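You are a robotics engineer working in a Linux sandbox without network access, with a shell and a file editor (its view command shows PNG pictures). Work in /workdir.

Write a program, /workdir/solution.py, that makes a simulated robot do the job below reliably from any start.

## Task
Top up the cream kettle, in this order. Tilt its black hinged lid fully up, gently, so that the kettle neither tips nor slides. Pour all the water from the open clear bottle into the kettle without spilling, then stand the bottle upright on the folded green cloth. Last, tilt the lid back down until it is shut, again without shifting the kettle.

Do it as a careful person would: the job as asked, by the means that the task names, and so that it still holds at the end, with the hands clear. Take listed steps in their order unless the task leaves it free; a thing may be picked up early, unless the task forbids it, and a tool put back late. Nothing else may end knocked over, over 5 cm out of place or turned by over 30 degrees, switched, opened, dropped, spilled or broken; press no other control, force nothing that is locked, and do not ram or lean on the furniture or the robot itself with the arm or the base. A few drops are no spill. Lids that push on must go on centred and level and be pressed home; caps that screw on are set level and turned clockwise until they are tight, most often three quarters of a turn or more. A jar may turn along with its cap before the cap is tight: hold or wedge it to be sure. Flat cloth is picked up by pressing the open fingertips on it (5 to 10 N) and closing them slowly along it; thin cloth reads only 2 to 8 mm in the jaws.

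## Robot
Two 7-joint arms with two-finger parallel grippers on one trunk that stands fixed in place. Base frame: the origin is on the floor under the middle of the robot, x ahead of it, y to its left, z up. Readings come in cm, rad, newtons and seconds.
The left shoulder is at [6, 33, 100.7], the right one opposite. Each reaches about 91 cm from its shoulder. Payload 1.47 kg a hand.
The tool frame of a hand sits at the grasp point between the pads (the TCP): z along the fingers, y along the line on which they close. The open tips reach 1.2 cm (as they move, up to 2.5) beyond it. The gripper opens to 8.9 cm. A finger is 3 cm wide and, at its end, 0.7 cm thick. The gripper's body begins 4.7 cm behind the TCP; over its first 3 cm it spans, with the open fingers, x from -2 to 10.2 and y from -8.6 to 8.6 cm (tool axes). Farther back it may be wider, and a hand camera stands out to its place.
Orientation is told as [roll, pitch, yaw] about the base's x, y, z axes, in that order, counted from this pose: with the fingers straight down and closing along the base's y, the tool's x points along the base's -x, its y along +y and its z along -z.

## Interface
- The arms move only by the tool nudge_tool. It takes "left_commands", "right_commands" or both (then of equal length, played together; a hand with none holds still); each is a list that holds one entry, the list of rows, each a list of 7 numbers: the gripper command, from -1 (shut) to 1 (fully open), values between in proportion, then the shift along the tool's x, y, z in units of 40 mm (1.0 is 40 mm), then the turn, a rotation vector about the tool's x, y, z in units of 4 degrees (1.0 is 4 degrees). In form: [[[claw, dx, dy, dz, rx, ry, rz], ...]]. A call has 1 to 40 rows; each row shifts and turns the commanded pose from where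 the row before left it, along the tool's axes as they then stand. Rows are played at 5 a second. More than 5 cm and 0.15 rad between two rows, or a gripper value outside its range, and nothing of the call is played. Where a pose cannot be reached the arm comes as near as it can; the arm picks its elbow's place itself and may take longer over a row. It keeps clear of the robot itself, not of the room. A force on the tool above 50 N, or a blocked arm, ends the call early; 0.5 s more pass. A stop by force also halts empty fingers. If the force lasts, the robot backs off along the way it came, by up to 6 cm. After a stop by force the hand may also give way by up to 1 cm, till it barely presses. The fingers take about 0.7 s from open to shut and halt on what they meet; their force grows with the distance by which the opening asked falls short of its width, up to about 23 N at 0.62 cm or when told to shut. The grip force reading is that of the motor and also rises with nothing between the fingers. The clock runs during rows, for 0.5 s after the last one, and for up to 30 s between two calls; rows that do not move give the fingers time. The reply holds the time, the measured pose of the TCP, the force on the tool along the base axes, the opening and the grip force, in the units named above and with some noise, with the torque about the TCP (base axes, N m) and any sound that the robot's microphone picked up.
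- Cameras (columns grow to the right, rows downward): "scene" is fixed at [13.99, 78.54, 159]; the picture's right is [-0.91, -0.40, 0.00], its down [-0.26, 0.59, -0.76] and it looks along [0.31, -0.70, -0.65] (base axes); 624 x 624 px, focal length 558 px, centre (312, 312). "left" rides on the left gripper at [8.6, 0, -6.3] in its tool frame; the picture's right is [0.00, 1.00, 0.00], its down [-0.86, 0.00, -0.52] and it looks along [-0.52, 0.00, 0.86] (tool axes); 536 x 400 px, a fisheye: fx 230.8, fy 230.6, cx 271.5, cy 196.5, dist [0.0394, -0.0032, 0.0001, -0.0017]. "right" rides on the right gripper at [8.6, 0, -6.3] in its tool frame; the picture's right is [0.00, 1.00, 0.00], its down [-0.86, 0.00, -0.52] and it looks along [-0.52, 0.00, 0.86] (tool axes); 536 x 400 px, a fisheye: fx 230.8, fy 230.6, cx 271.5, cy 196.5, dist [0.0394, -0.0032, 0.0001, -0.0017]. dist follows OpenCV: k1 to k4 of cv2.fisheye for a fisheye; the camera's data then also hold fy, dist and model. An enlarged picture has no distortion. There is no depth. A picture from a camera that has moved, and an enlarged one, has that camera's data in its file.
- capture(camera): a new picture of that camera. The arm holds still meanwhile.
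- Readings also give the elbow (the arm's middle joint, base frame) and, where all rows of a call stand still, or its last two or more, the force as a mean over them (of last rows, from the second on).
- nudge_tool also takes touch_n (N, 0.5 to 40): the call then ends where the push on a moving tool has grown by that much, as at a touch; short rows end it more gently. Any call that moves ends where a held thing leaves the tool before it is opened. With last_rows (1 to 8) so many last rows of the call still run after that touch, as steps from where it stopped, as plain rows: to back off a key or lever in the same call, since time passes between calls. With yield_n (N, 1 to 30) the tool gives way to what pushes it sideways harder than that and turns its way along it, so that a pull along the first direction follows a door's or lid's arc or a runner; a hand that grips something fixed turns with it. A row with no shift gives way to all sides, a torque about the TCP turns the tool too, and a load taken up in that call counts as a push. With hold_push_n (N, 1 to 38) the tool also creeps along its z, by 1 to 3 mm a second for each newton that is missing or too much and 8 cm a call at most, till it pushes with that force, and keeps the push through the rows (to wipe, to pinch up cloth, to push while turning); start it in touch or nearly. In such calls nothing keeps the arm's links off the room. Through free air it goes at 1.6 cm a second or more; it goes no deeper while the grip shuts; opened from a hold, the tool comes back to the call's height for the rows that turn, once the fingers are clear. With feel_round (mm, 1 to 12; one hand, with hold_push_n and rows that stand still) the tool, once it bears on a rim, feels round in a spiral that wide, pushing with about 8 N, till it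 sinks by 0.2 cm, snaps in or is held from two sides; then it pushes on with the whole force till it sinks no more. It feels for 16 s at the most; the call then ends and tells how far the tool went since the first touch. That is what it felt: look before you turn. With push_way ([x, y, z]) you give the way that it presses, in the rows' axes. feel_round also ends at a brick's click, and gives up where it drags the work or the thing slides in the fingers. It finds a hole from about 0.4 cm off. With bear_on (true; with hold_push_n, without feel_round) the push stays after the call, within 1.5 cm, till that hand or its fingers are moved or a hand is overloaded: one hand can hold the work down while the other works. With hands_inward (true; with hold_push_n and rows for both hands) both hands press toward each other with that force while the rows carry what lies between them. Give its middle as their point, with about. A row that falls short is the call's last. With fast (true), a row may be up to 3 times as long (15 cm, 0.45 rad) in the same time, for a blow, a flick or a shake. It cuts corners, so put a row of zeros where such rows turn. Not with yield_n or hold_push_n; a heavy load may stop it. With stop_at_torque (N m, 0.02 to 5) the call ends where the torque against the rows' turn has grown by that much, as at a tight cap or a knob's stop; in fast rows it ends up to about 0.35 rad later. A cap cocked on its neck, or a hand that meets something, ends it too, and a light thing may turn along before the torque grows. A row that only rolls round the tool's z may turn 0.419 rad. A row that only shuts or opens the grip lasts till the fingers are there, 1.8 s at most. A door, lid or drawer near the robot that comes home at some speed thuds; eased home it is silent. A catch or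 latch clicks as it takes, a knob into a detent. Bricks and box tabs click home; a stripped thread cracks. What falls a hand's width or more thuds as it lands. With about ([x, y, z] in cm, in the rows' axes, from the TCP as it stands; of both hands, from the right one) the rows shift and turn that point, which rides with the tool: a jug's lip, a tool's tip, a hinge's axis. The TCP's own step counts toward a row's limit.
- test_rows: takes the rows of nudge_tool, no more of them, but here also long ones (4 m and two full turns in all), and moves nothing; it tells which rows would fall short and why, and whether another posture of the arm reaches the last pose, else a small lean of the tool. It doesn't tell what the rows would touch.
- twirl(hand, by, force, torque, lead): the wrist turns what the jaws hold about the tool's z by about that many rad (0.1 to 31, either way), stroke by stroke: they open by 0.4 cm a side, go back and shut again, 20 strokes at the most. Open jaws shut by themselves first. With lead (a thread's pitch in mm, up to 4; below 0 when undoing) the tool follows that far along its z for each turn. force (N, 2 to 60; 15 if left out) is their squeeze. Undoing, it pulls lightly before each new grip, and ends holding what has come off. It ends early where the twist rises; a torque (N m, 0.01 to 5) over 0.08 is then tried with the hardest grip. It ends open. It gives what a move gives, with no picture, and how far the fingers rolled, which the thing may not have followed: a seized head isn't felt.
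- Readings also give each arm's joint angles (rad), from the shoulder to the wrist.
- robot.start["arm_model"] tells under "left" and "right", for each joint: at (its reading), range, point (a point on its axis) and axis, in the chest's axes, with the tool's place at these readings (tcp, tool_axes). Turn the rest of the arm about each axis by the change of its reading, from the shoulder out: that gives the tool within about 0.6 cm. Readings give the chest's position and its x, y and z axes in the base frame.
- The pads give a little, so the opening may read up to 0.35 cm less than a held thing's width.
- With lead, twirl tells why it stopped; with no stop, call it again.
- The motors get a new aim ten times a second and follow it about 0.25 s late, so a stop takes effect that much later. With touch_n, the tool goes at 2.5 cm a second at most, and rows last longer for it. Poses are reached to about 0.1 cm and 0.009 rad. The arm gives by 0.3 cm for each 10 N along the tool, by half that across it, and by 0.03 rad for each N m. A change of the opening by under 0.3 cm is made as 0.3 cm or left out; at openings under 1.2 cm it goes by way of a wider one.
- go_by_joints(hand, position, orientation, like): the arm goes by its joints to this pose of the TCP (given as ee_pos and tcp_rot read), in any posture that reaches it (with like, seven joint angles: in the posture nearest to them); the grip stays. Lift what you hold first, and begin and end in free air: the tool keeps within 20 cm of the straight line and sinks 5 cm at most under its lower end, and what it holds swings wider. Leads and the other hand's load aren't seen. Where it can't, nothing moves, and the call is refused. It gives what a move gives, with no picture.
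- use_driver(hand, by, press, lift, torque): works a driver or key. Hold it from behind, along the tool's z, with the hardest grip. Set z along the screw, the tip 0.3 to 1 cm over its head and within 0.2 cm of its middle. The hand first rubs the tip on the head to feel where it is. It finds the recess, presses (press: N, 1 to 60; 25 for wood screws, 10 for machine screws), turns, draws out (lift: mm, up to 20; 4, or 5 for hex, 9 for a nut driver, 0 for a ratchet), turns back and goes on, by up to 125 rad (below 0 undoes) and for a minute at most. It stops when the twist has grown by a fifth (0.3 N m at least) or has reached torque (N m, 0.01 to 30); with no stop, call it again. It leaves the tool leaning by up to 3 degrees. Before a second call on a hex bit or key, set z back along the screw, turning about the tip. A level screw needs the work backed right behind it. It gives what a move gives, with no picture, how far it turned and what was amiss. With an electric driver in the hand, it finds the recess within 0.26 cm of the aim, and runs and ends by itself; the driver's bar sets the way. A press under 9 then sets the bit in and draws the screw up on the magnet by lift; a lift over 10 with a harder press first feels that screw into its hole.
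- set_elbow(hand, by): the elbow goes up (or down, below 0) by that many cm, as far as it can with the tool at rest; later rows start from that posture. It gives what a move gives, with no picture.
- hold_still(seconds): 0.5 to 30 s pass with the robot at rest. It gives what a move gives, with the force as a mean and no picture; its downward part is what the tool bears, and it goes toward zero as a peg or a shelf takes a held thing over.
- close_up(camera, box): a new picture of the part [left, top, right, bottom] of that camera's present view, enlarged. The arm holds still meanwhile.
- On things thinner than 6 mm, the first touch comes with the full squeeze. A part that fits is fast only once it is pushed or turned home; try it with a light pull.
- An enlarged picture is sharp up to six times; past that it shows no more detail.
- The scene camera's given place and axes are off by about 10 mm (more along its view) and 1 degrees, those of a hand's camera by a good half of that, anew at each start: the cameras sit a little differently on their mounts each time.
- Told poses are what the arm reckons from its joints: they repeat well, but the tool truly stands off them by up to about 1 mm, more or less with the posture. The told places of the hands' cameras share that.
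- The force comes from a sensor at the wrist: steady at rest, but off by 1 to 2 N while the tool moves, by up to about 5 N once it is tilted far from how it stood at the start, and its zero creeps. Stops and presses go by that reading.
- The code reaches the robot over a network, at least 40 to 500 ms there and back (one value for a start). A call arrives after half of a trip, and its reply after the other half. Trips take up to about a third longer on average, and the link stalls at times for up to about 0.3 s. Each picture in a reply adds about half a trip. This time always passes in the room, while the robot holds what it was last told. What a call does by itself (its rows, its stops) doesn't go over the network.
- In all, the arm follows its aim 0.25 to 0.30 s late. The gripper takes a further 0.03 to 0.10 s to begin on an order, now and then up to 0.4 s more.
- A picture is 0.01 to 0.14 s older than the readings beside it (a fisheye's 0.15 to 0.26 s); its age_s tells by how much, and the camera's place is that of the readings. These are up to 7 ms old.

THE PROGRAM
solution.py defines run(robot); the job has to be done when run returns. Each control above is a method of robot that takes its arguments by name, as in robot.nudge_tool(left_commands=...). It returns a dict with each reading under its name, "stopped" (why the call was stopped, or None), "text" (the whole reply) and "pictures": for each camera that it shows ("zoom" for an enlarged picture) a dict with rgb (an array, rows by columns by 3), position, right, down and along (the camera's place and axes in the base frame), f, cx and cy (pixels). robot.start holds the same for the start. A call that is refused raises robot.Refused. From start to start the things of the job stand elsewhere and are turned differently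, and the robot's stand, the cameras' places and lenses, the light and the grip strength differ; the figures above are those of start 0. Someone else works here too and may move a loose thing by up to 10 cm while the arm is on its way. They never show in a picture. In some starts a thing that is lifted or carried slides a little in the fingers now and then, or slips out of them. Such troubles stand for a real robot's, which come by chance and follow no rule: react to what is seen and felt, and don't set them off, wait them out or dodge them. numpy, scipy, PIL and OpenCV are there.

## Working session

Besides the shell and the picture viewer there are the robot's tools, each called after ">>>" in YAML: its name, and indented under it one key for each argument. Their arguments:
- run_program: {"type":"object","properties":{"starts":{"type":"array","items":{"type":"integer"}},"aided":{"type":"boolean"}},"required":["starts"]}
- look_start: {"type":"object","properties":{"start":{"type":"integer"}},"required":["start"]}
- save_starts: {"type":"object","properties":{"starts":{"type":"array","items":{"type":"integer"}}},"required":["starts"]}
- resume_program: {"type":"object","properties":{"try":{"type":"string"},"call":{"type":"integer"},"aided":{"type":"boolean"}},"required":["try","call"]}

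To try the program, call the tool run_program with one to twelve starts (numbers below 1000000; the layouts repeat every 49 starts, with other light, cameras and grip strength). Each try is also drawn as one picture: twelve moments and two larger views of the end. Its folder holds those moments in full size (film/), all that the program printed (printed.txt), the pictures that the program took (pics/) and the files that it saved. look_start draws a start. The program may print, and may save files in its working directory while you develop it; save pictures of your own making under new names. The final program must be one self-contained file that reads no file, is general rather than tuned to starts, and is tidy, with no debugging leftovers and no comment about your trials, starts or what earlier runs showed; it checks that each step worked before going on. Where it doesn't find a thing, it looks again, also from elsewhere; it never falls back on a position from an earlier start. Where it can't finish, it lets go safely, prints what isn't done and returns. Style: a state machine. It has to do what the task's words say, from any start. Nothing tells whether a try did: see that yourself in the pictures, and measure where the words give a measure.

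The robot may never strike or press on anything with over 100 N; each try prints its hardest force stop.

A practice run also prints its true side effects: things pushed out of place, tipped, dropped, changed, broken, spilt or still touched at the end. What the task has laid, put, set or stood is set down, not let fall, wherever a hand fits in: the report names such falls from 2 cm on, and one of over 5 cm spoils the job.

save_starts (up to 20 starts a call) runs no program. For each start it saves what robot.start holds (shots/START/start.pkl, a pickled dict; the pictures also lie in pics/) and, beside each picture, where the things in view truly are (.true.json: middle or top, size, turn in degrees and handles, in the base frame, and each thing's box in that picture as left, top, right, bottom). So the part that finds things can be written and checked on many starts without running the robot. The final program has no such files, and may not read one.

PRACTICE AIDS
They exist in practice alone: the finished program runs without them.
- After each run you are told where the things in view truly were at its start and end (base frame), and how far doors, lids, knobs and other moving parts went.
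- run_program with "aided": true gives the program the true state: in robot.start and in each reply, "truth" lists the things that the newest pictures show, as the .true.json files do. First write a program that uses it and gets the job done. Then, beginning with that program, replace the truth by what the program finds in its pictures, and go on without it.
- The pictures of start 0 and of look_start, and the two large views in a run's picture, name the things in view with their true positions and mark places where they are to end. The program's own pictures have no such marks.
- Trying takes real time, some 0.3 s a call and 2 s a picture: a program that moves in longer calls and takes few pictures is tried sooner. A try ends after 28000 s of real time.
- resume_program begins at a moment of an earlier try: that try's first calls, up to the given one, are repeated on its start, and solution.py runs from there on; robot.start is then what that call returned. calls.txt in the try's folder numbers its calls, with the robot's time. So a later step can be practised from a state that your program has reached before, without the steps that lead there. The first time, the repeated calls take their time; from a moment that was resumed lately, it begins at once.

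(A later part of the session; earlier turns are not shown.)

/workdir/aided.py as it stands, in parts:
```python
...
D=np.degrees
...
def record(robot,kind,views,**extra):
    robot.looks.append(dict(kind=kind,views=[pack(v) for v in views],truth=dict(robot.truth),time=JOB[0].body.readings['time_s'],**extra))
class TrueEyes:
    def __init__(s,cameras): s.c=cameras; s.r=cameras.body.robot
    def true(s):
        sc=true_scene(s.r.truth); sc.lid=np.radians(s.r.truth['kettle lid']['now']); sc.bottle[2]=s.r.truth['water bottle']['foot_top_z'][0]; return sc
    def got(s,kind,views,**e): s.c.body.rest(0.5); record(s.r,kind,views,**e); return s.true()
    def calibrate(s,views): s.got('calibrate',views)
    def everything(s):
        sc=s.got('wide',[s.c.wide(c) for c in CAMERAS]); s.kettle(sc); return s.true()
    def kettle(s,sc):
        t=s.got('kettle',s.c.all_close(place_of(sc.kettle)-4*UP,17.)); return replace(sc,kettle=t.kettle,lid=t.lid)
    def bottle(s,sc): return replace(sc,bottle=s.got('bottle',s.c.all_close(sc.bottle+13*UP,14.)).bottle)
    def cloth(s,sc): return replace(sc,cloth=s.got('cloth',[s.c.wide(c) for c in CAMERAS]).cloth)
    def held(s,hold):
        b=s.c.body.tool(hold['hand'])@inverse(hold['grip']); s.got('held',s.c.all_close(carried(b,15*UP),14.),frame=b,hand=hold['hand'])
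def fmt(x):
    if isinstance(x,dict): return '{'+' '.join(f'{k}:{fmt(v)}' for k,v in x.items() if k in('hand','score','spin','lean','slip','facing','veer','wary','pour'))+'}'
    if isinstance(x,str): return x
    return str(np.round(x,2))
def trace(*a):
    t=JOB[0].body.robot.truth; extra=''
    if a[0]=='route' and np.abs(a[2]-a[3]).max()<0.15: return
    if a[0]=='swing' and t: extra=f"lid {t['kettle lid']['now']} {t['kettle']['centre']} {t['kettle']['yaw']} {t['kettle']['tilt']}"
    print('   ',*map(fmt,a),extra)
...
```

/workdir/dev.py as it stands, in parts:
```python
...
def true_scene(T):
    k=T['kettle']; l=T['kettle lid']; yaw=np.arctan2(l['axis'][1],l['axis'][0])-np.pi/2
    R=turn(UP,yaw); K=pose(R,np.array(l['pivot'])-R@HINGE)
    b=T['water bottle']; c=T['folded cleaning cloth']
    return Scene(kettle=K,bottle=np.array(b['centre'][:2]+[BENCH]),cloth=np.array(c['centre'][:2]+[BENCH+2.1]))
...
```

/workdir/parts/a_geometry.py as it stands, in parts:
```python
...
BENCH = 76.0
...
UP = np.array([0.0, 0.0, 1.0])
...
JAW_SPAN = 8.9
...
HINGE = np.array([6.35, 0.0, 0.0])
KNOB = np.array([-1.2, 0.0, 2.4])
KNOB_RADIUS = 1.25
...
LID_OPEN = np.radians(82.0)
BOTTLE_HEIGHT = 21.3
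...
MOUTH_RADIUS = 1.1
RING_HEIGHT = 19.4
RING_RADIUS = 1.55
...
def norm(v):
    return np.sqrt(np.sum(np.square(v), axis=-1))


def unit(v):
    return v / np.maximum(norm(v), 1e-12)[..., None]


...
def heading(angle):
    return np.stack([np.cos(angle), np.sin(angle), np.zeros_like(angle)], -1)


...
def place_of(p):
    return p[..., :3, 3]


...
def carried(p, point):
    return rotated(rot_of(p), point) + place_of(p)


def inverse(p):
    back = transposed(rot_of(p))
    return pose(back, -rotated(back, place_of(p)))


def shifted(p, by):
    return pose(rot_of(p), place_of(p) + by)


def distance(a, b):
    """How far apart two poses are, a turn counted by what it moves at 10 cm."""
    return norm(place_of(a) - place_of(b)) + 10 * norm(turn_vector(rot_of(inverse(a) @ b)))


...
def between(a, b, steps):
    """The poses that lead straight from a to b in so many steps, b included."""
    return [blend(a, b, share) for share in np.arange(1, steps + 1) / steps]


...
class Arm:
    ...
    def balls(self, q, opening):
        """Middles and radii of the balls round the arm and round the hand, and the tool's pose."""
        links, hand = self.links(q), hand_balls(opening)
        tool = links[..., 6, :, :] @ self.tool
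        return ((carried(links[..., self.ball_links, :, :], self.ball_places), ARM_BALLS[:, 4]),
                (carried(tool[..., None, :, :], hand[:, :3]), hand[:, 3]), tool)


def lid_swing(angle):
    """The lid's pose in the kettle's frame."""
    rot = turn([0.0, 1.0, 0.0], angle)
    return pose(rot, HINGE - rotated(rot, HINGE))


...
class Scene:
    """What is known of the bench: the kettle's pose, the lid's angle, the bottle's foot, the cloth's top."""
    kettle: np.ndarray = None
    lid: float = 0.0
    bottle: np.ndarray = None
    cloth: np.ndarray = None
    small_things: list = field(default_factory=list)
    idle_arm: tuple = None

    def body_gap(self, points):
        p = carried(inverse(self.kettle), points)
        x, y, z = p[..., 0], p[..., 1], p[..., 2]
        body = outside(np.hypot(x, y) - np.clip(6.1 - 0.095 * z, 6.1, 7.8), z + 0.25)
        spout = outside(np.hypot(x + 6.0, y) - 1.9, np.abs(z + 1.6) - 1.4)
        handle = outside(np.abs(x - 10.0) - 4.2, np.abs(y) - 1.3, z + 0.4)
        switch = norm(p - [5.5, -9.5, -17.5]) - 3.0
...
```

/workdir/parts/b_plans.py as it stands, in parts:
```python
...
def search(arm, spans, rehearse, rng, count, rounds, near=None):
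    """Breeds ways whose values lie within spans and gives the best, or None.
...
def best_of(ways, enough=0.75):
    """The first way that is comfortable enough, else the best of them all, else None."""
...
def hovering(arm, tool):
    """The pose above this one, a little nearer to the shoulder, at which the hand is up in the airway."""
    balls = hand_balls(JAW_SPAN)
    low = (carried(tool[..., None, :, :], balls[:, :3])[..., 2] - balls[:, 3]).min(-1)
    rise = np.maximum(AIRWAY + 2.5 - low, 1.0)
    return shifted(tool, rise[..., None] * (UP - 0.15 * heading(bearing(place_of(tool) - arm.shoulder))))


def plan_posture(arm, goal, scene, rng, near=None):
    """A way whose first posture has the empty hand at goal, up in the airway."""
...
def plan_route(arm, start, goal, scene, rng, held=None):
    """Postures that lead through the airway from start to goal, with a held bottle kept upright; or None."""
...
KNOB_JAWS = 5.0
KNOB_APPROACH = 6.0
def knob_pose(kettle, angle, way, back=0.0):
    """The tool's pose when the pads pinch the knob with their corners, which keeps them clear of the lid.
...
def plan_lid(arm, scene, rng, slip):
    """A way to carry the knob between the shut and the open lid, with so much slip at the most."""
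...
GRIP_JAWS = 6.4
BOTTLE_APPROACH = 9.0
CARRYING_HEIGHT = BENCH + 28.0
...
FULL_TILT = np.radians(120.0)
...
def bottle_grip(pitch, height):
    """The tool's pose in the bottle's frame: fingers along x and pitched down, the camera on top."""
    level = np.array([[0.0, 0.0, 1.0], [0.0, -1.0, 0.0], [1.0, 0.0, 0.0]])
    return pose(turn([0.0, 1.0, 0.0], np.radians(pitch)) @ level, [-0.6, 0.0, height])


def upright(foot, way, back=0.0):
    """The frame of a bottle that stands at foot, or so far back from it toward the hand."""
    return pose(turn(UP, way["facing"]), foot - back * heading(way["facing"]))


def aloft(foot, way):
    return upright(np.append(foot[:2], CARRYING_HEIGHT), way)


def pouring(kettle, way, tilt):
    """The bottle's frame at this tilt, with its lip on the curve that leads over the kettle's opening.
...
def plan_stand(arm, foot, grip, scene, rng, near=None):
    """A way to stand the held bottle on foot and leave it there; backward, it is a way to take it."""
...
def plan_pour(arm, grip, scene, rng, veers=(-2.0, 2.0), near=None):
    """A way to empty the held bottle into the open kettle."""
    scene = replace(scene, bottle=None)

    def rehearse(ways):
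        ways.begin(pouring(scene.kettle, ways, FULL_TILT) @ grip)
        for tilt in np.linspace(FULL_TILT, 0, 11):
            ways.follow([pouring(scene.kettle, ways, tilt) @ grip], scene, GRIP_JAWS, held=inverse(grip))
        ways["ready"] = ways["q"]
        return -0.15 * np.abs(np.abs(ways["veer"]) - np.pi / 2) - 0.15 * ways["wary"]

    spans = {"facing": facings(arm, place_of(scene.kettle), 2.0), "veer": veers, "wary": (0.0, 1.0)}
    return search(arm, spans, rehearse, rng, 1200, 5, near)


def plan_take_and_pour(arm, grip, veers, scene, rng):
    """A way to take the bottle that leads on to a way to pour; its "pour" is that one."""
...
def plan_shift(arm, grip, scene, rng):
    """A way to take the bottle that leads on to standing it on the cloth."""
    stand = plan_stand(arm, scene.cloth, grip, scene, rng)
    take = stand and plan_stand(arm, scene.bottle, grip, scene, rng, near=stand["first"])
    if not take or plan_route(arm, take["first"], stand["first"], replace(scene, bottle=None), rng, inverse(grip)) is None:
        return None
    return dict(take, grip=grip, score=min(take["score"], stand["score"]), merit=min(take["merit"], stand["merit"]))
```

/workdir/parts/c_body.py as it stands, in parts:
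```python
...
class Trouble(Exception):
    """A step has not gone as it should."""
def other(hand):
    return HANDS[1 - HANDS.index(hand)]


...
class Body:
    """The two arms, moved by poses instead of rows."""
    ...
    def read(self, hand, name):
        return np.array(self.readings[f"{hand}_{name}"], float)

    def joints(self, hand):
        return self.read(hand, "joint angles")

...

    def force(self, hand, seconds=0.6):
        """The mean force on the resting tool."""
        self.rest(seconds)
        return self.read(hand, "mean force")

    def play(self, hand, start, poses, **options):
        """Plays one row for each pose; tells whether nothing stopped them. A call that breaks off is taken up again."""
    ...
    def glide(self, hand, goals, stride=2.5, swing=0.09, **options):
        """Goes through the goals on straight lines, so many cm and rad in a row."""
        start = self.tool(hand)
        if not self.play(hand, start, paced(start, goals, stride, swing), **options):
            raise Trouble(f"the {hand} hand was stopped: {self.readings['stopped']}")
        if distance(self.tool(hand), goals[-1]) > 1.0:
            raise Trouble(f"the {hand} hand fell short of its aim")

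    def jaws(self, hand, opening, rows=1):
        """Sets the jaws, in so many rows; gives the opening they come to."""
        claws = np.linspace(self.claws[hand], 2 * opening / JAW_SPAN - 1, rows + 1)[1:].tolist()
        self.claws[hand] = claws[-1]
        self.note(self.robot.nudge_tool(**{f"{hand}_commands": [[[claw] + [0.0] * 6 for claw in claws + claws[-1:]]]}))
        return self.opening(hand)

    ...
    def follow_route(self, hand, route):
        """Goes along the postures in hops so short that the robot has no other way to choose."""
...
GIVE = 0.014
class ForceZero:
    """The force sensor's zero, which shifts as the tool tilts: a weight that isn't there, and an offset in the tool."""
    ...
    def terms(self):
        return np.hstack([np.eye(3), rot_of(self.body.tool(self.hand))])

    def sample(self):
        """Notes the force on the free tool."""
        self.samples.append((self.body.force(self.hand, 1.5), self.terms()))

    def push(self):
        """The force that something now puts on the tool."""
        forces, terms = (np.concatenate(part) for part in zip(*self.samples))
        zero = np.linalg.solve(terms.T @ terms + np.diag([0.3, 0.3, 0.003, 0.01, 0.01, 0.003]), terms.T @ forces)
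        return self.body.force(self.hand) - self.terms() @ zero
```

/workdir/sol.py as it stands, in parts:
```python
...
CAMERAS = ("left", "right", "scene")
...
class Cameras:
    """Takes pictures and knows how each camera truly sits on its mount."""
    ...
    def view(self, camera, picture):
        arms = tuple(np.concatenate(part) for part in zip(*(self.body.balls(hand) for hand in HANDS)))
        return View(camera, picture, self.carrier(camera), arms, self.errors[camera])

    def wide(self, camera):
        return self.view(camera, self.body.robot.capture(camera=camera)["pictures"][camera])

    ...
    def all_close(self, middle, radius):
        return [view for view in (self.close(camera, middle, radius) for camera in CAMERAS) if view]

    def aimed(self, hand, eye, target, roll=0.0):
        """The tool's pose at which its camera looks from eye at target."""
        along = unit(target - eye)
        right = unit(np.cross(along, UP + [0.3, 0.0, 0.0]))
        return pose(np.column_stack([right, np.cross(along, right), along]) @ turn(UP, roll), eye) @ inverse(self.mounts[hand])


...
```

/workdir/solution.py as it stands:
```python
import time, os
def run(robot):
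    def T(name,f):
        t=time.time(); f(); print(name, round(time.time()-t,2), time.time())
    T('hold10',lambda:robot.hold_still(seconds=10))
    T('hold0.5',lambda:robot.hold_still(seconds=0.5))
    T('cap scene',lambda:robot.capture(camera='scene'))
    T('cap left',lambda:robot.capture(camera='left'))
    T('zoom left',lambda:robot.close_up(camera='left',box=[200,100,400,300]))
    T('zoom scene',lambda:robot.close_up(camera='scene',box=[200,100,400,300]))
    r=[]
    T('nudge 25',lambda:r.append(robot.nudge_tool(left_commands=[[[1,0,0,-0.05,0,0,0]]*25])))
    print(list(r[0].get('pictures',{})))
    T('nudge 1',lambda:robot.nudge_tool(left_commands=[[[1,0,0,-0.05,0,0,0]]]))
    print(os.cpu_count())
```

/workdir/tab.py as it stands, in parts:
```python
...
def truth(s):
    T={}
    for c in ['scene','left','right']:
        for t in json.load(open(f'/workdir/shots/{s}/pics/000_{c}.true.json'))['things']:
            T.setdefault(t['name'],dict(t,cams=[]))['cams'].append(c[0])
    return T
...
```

View /workdir/view/a.png

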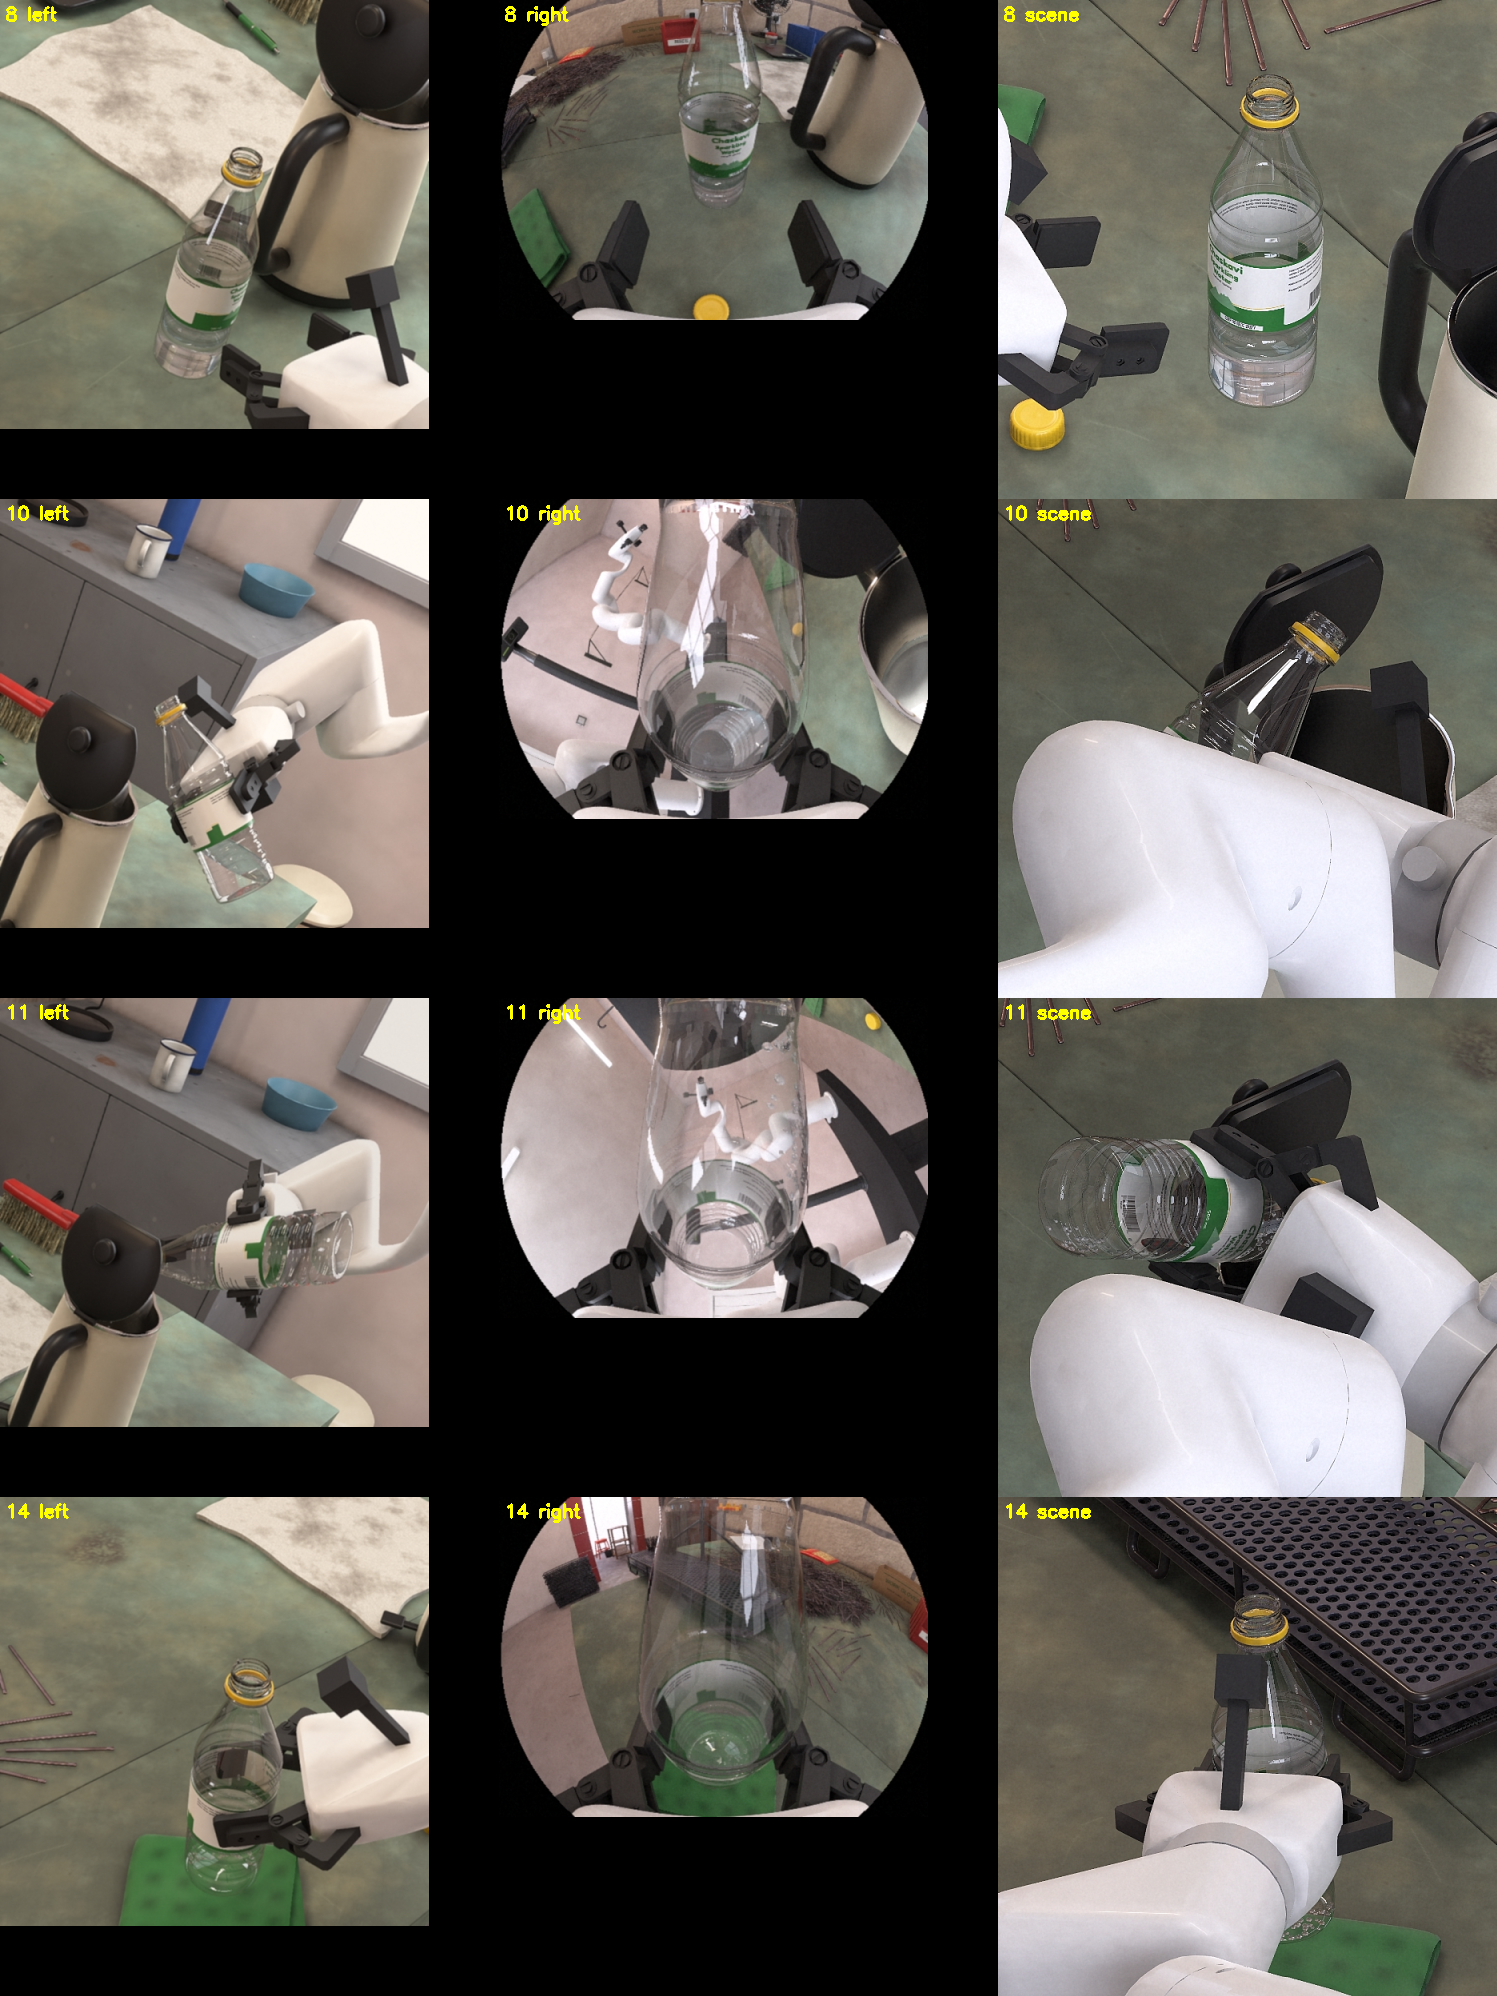

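```bash
cd /workdir; python - <<'E'
import re
p='parts/a_geometry.py'; s=open(p).read()
s=s.replace("KNOB = np.array([-1.2, 0.0, 2.4])","KNOB = np.array([-1.1, 0.0, 2.4])").replace("RING_HEIGHT = 19.4","RING_HEIGHT = 19.0")
s=s.replace("    small_things: list = field(default_factory=list)\n","")
open(p,'w').write(s)
p='parts/c_body.py'; s=open(p).read()
s=s.replace('''        return self.body.force(self.hand) - self.terms() @ zero''','''        return self.body.read(self.hand, "contact_force") - self.terms() @ zero''')
s=s.replace('''"""The force that something now puts on the tool."""''','''"""The force that something put on the tool at the end of the last call."""''')
s=s.replace('''    def force(self, hand, seconds=0.6):''','''    def force(self, hand, seconds=1.5):''').replace("self.body.force(self.hand, 1.5)","self.body.force(self.hand)")
open(p,'w').write(s)
E
cat > parts/z_job.py <<'E'


# ------------------------------------------------------------------------------------------------
# The job
# ------------------------------------------------------------------------------------------------

LID_IS_UP = np.radians(79.0)
LID_IS_SHUT = np.radians(4.0)
# Where the right camera stands, what it looks at and how it is rolled; the left one mirrors this.
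PARKED = ((30.0, -56.0, 138.0), (54.0, -12.0, BENCH), 0.0)
LOOKOUTS = (((46.0, -30.0, 126.0), (56.0, -18.0, BENCH), -1.0), ((54.0, -14.0, 130.0), (58.0, -8.0, BENCH), 0.7))


class State(Enum):
    SURVEY = "survey the bench"
    LOOK = "see what is left to do"
    RAISE_LID = "tilt the lid up"
    TAKE = "take the bottle"
    POUR = "pour the water into the kettle"
    STAND = "stand the bottle down"
    LOWER_LID = "tilt the lid shut"
    RECOVER = "get clear"
    DONE = "done"


@dataclass
class Hold:
    """The bottle in a hand: the tool's pose in its frame, where it was taken and the way to pour it."""
    hand: str
    grip: np.ndarray
    origin: np.ndarray
    pour: dict = None


class Job:
    """The state machine: each step does its part, checks it and names the next state."""

    def __init__(self, robot):
        self.body = Body(robot)
        self.cameras = Cameras(self.body)
        self.eyes = Eyes(self.cameras)
        self.rng = np.random.default_rng(0)
        self.scene = Scene()
        self.surveyed = self.poured = False
        self.hold = None
        self.way_out = None

    def run(self):
        steps = {State.SURVEY: self.survey, State.LOOK: self.look, State.RAISE_LID: self.raise_lid, State.TAKE: self.take,
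                 State.POUR: self.pour, State.STAND: self.stand, State.LOWER_LID: self.lower_lid, State.RECOVER: self.recover}
        state, setbacks, visits = State.SURVEY, Counter(), Counter()
        while state is not State.DONE:
            visits[state] += 1
            if setbacks[state] >= 4 or visits[state] > (30 if state in (State.LOOK, State.RECOVER) else 7):
                return self.give_up(state)
            print(f"{self.body.readings['time_s']:.0f} s: {state.value}")
            try:
                state = steps[state]()
            except Trouble as trouble:
                print(f"  {trouble}")
                setbacks[state] += 1
                state = State.RECOVER
        print("The kettle is topped up and shut, and the bottle stands on the cloth.")

    def give_up(self, state):
        for step in (self.get_clear, self.stand, self.park):
            try:
                if self.hold or step != self.stand:
                    step()
            except Trouble as trouble:
                print(f"  {trouble}")
        left = ["standing the bottle on the cloth"] * (not self.bottle_on_cloth()) + ["shutting the lid"]
        print(f"Could not {state.value}. Not done: {', '.join(['pouring the water'] * (not self.poured) + left)}.")

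    # Getting about

    def surroundings(self, hand):
        return replace(self.scene, idle_arm=self.body.balls(other(hand)))

    def held_by(self, hand):
        """The bottle's pose in the tool frame, if this hand holds it."""
        return inverse(self.hold.grip) if self.hold and self.hold.hand == hand else None

    def route(self, hand, goal):
        return plan_route(self.body.arms[hand], self.body.joints(hand), goal, self.surroundings(hand), self.rng, self.held_by(hand))

    def travel(self, hand, goal):
        """Brings the arm to a posture by way of the airway."""
        route = self.route(hand, goal)
        if route is None:
            raise Trouble(f"no clear route for the {hand} arm")
        self.body.follow_route(hand, route)
        trace("route", hand, goal, self.body.joints(hand))

    def point_camera(self, hand, eye, target, roll):
        mirror = np.array([1.0, -self.body.arms[hand].side, 1.0])
        goal = self.cameras.aimed(hand, eye * mirror, target * mirror, roll * mirror[1])
        if distance(self.body.tool(hand), goal) > 1.5:
            way = plan_posture(self.body.arms[hand], goal, self.surroundings(hand), self.rng)
            if way is None:
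                raise Trouble(f"the {hand} camera can't get to its place")
            self.travel(hand, way["first"])

    def free_hands(self):
        return [hand for hand in HANDS if self.held_by(hand) is None]

    def park(self):
        """Parks the free hands, the one that is farther out first."""
        for hand in sorted(self.free_hands(), key=lambda hand: -place_of(self.body.tool(hand))[0]):
            self.point_camera(hand, *PARKED)

    def look_round(self):
        """Finds the things anew: from where the hands park and, failing that, from the lookouts."""
        for hand, lookout in [(None, None), *product(self.free_hands(), LOOKOUTS)]:
            self.park()
            if hand:
                self.point_camera(hand, *lookout)
            try:
                self.scene = self.eyes.everything(self.scene, bottle=not self.hold)
                return self.park()
            except Trouble as trouble:
                print(f"  {trouble}")
        raise Trouble("not everything was found")

    def look_again(self, thing):
        """Takes a close look at a thing, which has to be about where it was."""
        before, self.scene = self.scene, getattr(self.eyes, thing)(self.scene)
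        gap = distance if thing == "kettle" else lambda a, b: norm(a - b)
        if gap(getattr(before, thing), getattr(self.scene, thing)) > 1.5:
            raise Trouble(f"the {thing} is no longer where it was")

    def get_clear(self):
        """Lets go of a thing that stands by itself and rises into the airway; a held bottle is righted and raised."""
        body = self.body
        if self.hold and body.opening(self.hold.hand) < GRIP_JAWS - 1.5:
            self.way_out, self.hold = (self.hold.hand, JAW_SPAN, body.tool(self.hold.hand)), None
        if self.hold and self.bottle_tilt() > 0.2 and self.hold.pour:
            self.tilt_bottle(0.0, 0.25)
        elif self.hold:
            tool = body.tool(self.hold.hand)
            body.glide(self.hold.hand, [shifted(tool, UP * max(0.1, CARRYING_HEIGHT - self.held_bottle()[2, 3]))], stride=1.5)
        if self.way_out:
            hand, opening, off = self.way_out
            body.jaws(hand, opening, rows=8)
            body.glide(hand, [off], stride=0.7)
            self.way_out = hand, opening, hovering(body.arms[hand], off)
            body.glide(hand, [self.way_out[2]], stride=1.5)
            self.way_out = None

    def recover(self):
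        self.get_clear()
        return State.LOOK if self.surveyed else State.SURVEY

    # Looking

    def survey(self):
        views = [self.cameras.view(camera, self.cameras.lenses[camera]) for camera in CAMERAS]
        self.park()
        for hand in HANDS:
            for viewpoint in (*LOOKOUTS, PARKED):
                self.point_camera(hand, *viewpoint)
                views.append(self.cameras.wide(hand))
        self.eyes.calibrate(views + [self.cameras.wide("scene")])
        self.surveyed = True
        return State.LOOK

    def bottle_on_cloth(self):
        bottle, cloth = self.scene.bottle, self.scene.cloth
        return bottle is not None and cloth is not None and norm(bottle[:2] - cloth[:2]) < 4.5

    def look(self):
        self.look_round()
        if self.hold:
            return State.STAND if self.poured or self.scene.lid < LID_IS_UP else State.POUR
        if not self.poured:
            return State.TAKE if self.scene.lid > LID_IS_UP else State.RAISE_LID
        if not self.bottle_on_cloth():
            return State.TAKE
        return State.LOWER_LID if self.scene.lid > LID_IS_SHUT else State.DONE

    # The lid

    def raise_lid(self):
        return self.tilt_lid(LID_OPEN)

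    def lower_lid(self):
        return self.tilt_lid(0.0)

    def tilt_lid(self, goal):
        body = self.body
        way = best_of(plan_lid(body.arms[hand], self.surroundings(hand), self.rng, slip)
                      for slip in (0.0, 1.2) for hand in HANDS[::-1])
        if way is None:
            raise Trouble("the lid's knob is out of reach")
        hand = way["hand"]
        trace("lid way", way)
        body.jaws(hand, KNOB_JAWS)
        zero = ForceZero(body, hand)
        for end in ("open", "shut") if self.scene.lid < LID_OPEN / 2 else ("shut", "open"):
            self.travel(hand, way[end])
            zero.sample()
        for back in (KNOB_APPROACH, 2.5, 0.0):
            self.look_again("kettle")
            self.way_out = hand, KNOB_JAWS, knob_pose(self.scene.kettle, self.scene.lid, way, KNOB_APPROACH)
            body.glide(hand, [knob_pose(self.scene.kettle, self.scene.lid, way, back)], stride=0.5, touch_n=6.0)
        zero.sample()
        if abs(body.jaws(hand, 0.0, rows=10) - 2 * KNOB_RADIUS + 0.15) > 0.4:
            raise Trouble("the fingers have not found the knob")
        self.swing_lid(way, goal, zero)
        self.get_clear()
        return State.LOOK

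    def swing_lid(self, way, goal, zero):
        """Carries the knob round the hinge in short steps, giving way to what it feels, until the lid meets its stop."""
        body, hand, kettle, start = self.body, way["hand"], self.scene.kettle, self.scene.lid
        sense = 1.0 if goal else -1.0
        angles = [*np.linspace(start, goal - sense * 0.045, int(abs(goal - start) / 0.085) + 1),
                  *(goal + sense * np.radians([-1.2, -0.3, 0.4, 1.1, 1.8]))]
        aim = body.tool(hand)
        given = place_of(aim) - place_of(knob_pose(kettle, start, way))
        for angle in angles:
            self.way_out = hand, KNOB_JAWS, shifted(knob_pose(kettle, angle, way, KNOB_APPROACH), given)
            forward = sense * unit(np.cross(kettle[:3, 1], carried(kettle @ lid_swing(angle), KNOB) - carried(kettle, HINGE)))
            for _ in range(4):
                last, aim = aim, shifted(knob_pose(kettle, angle, way), given)
                if not body.play(hand, last, between(last, aim, 3) + [aim]):
                    raise Trouble("the lid's swing was stopped")
                push = zero.push()
                given = given + GIVE * push
                trace("swing", np.degrees(angle), push, push @ forward, given)
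                if body.opening(hand) < 1.8:
                    raise Trouble("the knob has slipped from the fingers")
                if norm(given) > 1.2:
                    raise Trouble("the lid does not go the way it should")
                if sense * (angle - goal) > -0.01 and push @ forward < -1.6:
                    body.play(hand, aim, [shifted(aim, GIVE * push)])
                    return
                if norm(push) < 2.5:
                    break

    # The bottle

    def held_bottle(self):
        return self.body.tool(self.hold.hand) @ inverse(self.hold.grip)

    def bottle_tilt(self):
        return np.arccos(np.clip(self.held_bottle()[2, 2], -1, 1))

    def check_hold(self):
        """Makes sure that the bottle is still in the fingers and notes how it has slid in them."""
        if self.body.opening(self.hold.hand) < GRIP_JAWS - 1.5:
            raise Trouble("the bottle has slipped from the fingers")
        self.hold.grip = self.eyes.held(self.hold)

    def take(self):
        body, scenes = self.body, {hand: self.surroundings(hand) for hand in HANDS}
        if self.poured:
            ways = (plan_shift(body.arms[hand], bottle_grip(*grip), scenes[hand], self.rng) for grip in GRIPS for hand in HANDS)
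        else:
            ways = (plan_take_and_pour(body.arms[hand], bottle_grip(*grip), veers, scenes[hand], self.rng)
                    for grip in GRIPS for hand in HANDS for veers in ((-2.0, 0.0), (0.0, 2.0)))
        way = best_of(ways)
        if way is None:
            raise Trouble("no way to take the bottle")
        hand, grip = way["hand"], way["grip"]
        trace("take way", way, grip[:3, 3])
        body.jaws(hand, JAW_SPAN)
        self.travel(hand, way["hover"])
        for back, rise in ((BOTTLE_APPROACH, 12.0), (BOTTLE_APPROACH, 0.0), (4.5, 0.0), (0.0, 0.0)):
            self.look_again("bottle")
            self.way_out = hand, JAW_SPAN, upright(self.scene.bottle + rise * UP, way, BOTTLE_APPROACH) @ grip
            body.glide(hand, [upright(self.scene.bottle + rise * UP, way, back) @ grip], stride=0.5, touch_n=5.0)
        foot, bare = self.scene.bottle, body.force(hand)
        if abs(body.jaws(hand, 0.0, rows=12) - GRIP_JAWS + 0.2) > 0.5:
            raise Trouble("the fingers have not found the bottle")
        self.hold, self.way_out = Hold(hand, grip, foot, way.get("pour")), None
        self.scene = replace(self.scene, bottle=None)
        body.glide(hand, [upright(foot + 2.0 * UP, way) @ grip], stride=0.4)
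        trace("weight", bare[2] - body.force(hand)[2])
        self.check_hold()
        body.glide(hand, [aloft(foot, way) @ grip], stride=1.5)
        return State.STAND if self.poured else State.POUR

    def tilt_bottle(self, end, rate):
        """Follows the pouring curve to this tilt, at so many rad a second."""
        start, way = self.bottle_tilt(), self.hold.pour
        tilts = np.linspace(start, end, int(abs(end - start) / 0.08) + 2)[1:]
        self.body.glide(self.hold.hand, [pouring(way["kettle"], way, tilt) @ self.hold.grip for tilt in tilts], 1.2, rate / 5)

    def pour(self):
        body, hold = self.body, self.hold
        if not hold.pour or distance(hold.pour["kettle"], self.scene.kettle) > 1.5:
            hold.pour = best_of(plan_pour(body.arms[hold.hand], hold.grip, self.surroundings(hold.hand), self.rng, veers,
                                          body.joints(hold.hand)) for veers in ((-2.0, 0.0), (0.0, 2.0)))
        if not hold.pour or self.route(hold.hand, hold.pour["ready"]) is None:
            return State.STAND
        self.travel(hold.hand, hold.pour["ready"])
        full = body.force(hold.hand)
        for tilt, rate in ((0.55, 0.2), (1.0, 0.2), (FULL_TILT, 0.07)):
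            self.check_hold()
            self.look_again("kettle")
            if self.scene.lid < LID_IS_UP:
                raise Trouble("the lid is no longer up")
            hold.pour["kettle"] = self.scene.kettle
            self.tilt_bottle(tilt, rate)
        trace("poured", body.force(hold.hand), body.force(hold.hand), body.force(hold.hand), body.joints(hold.hand), hold.pour["first"])
        self.check_hold()
        self.tilt_bottle(0.0, 0.25)
        trace("lighter", body.force(hold.hand)[2] - full[2])
        self.poured = True
        return State.STAND

    def stand(self):
        body, hand, grip = self.body, self.hold.hand, self.hold.grip
        places = (self.scene.cloth, self.hold.origin) if self.poured else (self.hold.origin, self.scene.cloth)
        for foot, near in product(places, (body.joints(hand), None)):
            way = plan_stand(body.arms[hand], foot, grip, self.surroundings(hand), self.rng, near)
            if way and self.route(hand, way["first"]) is not None:
                break
        else:
            raise Trouble("no way to stand the bottle down")
        trace("stand way", way, foot)
        self.travel(hand, way["first"])
        for rise in (14.0, 3.0):
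            body.glide(hand, [upright(foot + rise * UP, way) @ self.hold.grip], stride=1.5)
            self.check_hold()
            self.look_again("cloth")
        start, laden = body.tool(hand), body.force(hand)
        if body.play(hand, start, between(start, upright(foot - 2.0 * UP, way) @ self.hold.grip, 50), touch_n=2.5):
            raise Trouble("the bottle has not touched down")
        trace("down", self.held_bottle()[:3, 3] - foot)
        self.way_out = hand, JAW_SPAN, shifted(body.tool(hand), -BOTTLE_APPROACH * heading(way["facing"]))
        self.hold, self.scene = None, replace(self.scene, bottle=foot)
        body.jaws(hand, JAW_SPAN, rows=10)
        trace("empty weight", body.force(hand)[2] - laden[2])
        self.get_clear()
        return State.LOOK


def run(robot):
    Job(robot).run()
E
python - <<'E'
p='/workdir/parts/b_plans.py'; s=open(p).read()
s=s.replace('''    return search(arm, spans, rehearse, rng, 1200, 5, near)
''','''    way = search(arm, spans, rehearse, rng, 1200, 5, near)
    return way and dict(way, kettle=scene.kettle)
''')
open(p,'w').write(s)
p='/workdir/aided.py'; s=open(p).read()
a=s.index('class TrueEyes'); b=s.index('def fmt')
s=s[:a]+'''class TrueEyes:
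    def __init__(s,cameras): s.c=cameras; s.r=cameras.body.robot
    def true(s):
        sc=true_scene(s.r.truth); sc.lid=np.radians(s.r.truth['kettle lid']['now']); sc.bottle[2]=s.r.truth['water bottle']['foot_top_z'][0]; return sc
    def got(s,kind,views,**e): record(s.r,kind,views,**e); return s.true()
    def calibrate(s,views): s.got('calibrate',views)
    def everything(s,sc,bottle):
        sc=s.got('wide',[s.c.wide(c) for c in CAMERAS],bottle=bottle); s.kettle(sc)
        if bottle: s.bottle(sc)
        return s.true() if bottle else replace(s.true(),bottle=None)
    def kettle(s,sc):
        t=s.got('kettle',s.c.all_close(place_of(sc.kettle)-4*UP,18.)); return replace(sc,kettle=t.kettle,lid=t.lid)
    def bottle(s,sc): return replace(sc,bottle=s.got('bottle',s.c.all_close(sc.bottle+13*UP,14.)).bottle)
    def cloth(s,sc): return replace(sc,cloth=s.got('cloth',[s.c.wide(c) for c in CAMERAS]).cloth)
    def held(s,hold):
        b=s.c.body.tool(hold.hand)@inverse(hold.grip); s.got('held',s.c.all_close(carried(b,17*UP),10.),frame=b,hand=hold.hand,grip=hold.grip)
        t=s.r.truth['water bottle']; trace('held',carried(b,BOTTLE_HEIGHT/2*UP)-t['centre'],D(np.arccos(b[2,2])),t['tilt'])
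        return hold.grip
'''+s[b:]
open(p,'w').write(s)
E
cat build.sh; ./build.sh; python -c "import aided" ; printf 'import sys\nsys.path.insert(0,"/workdir")\nimport aided\ndef run(robot): aided.run(robot)\n' > solution.py; free -g
```

```text
#!/bin/bash
cd /workdir; cat parts/[a-z]_*.py > sol.py
               total        used        free      shared  buff/cache   available
Mem:               3           0           3           0           0           3
Swap:              0           0           0
```

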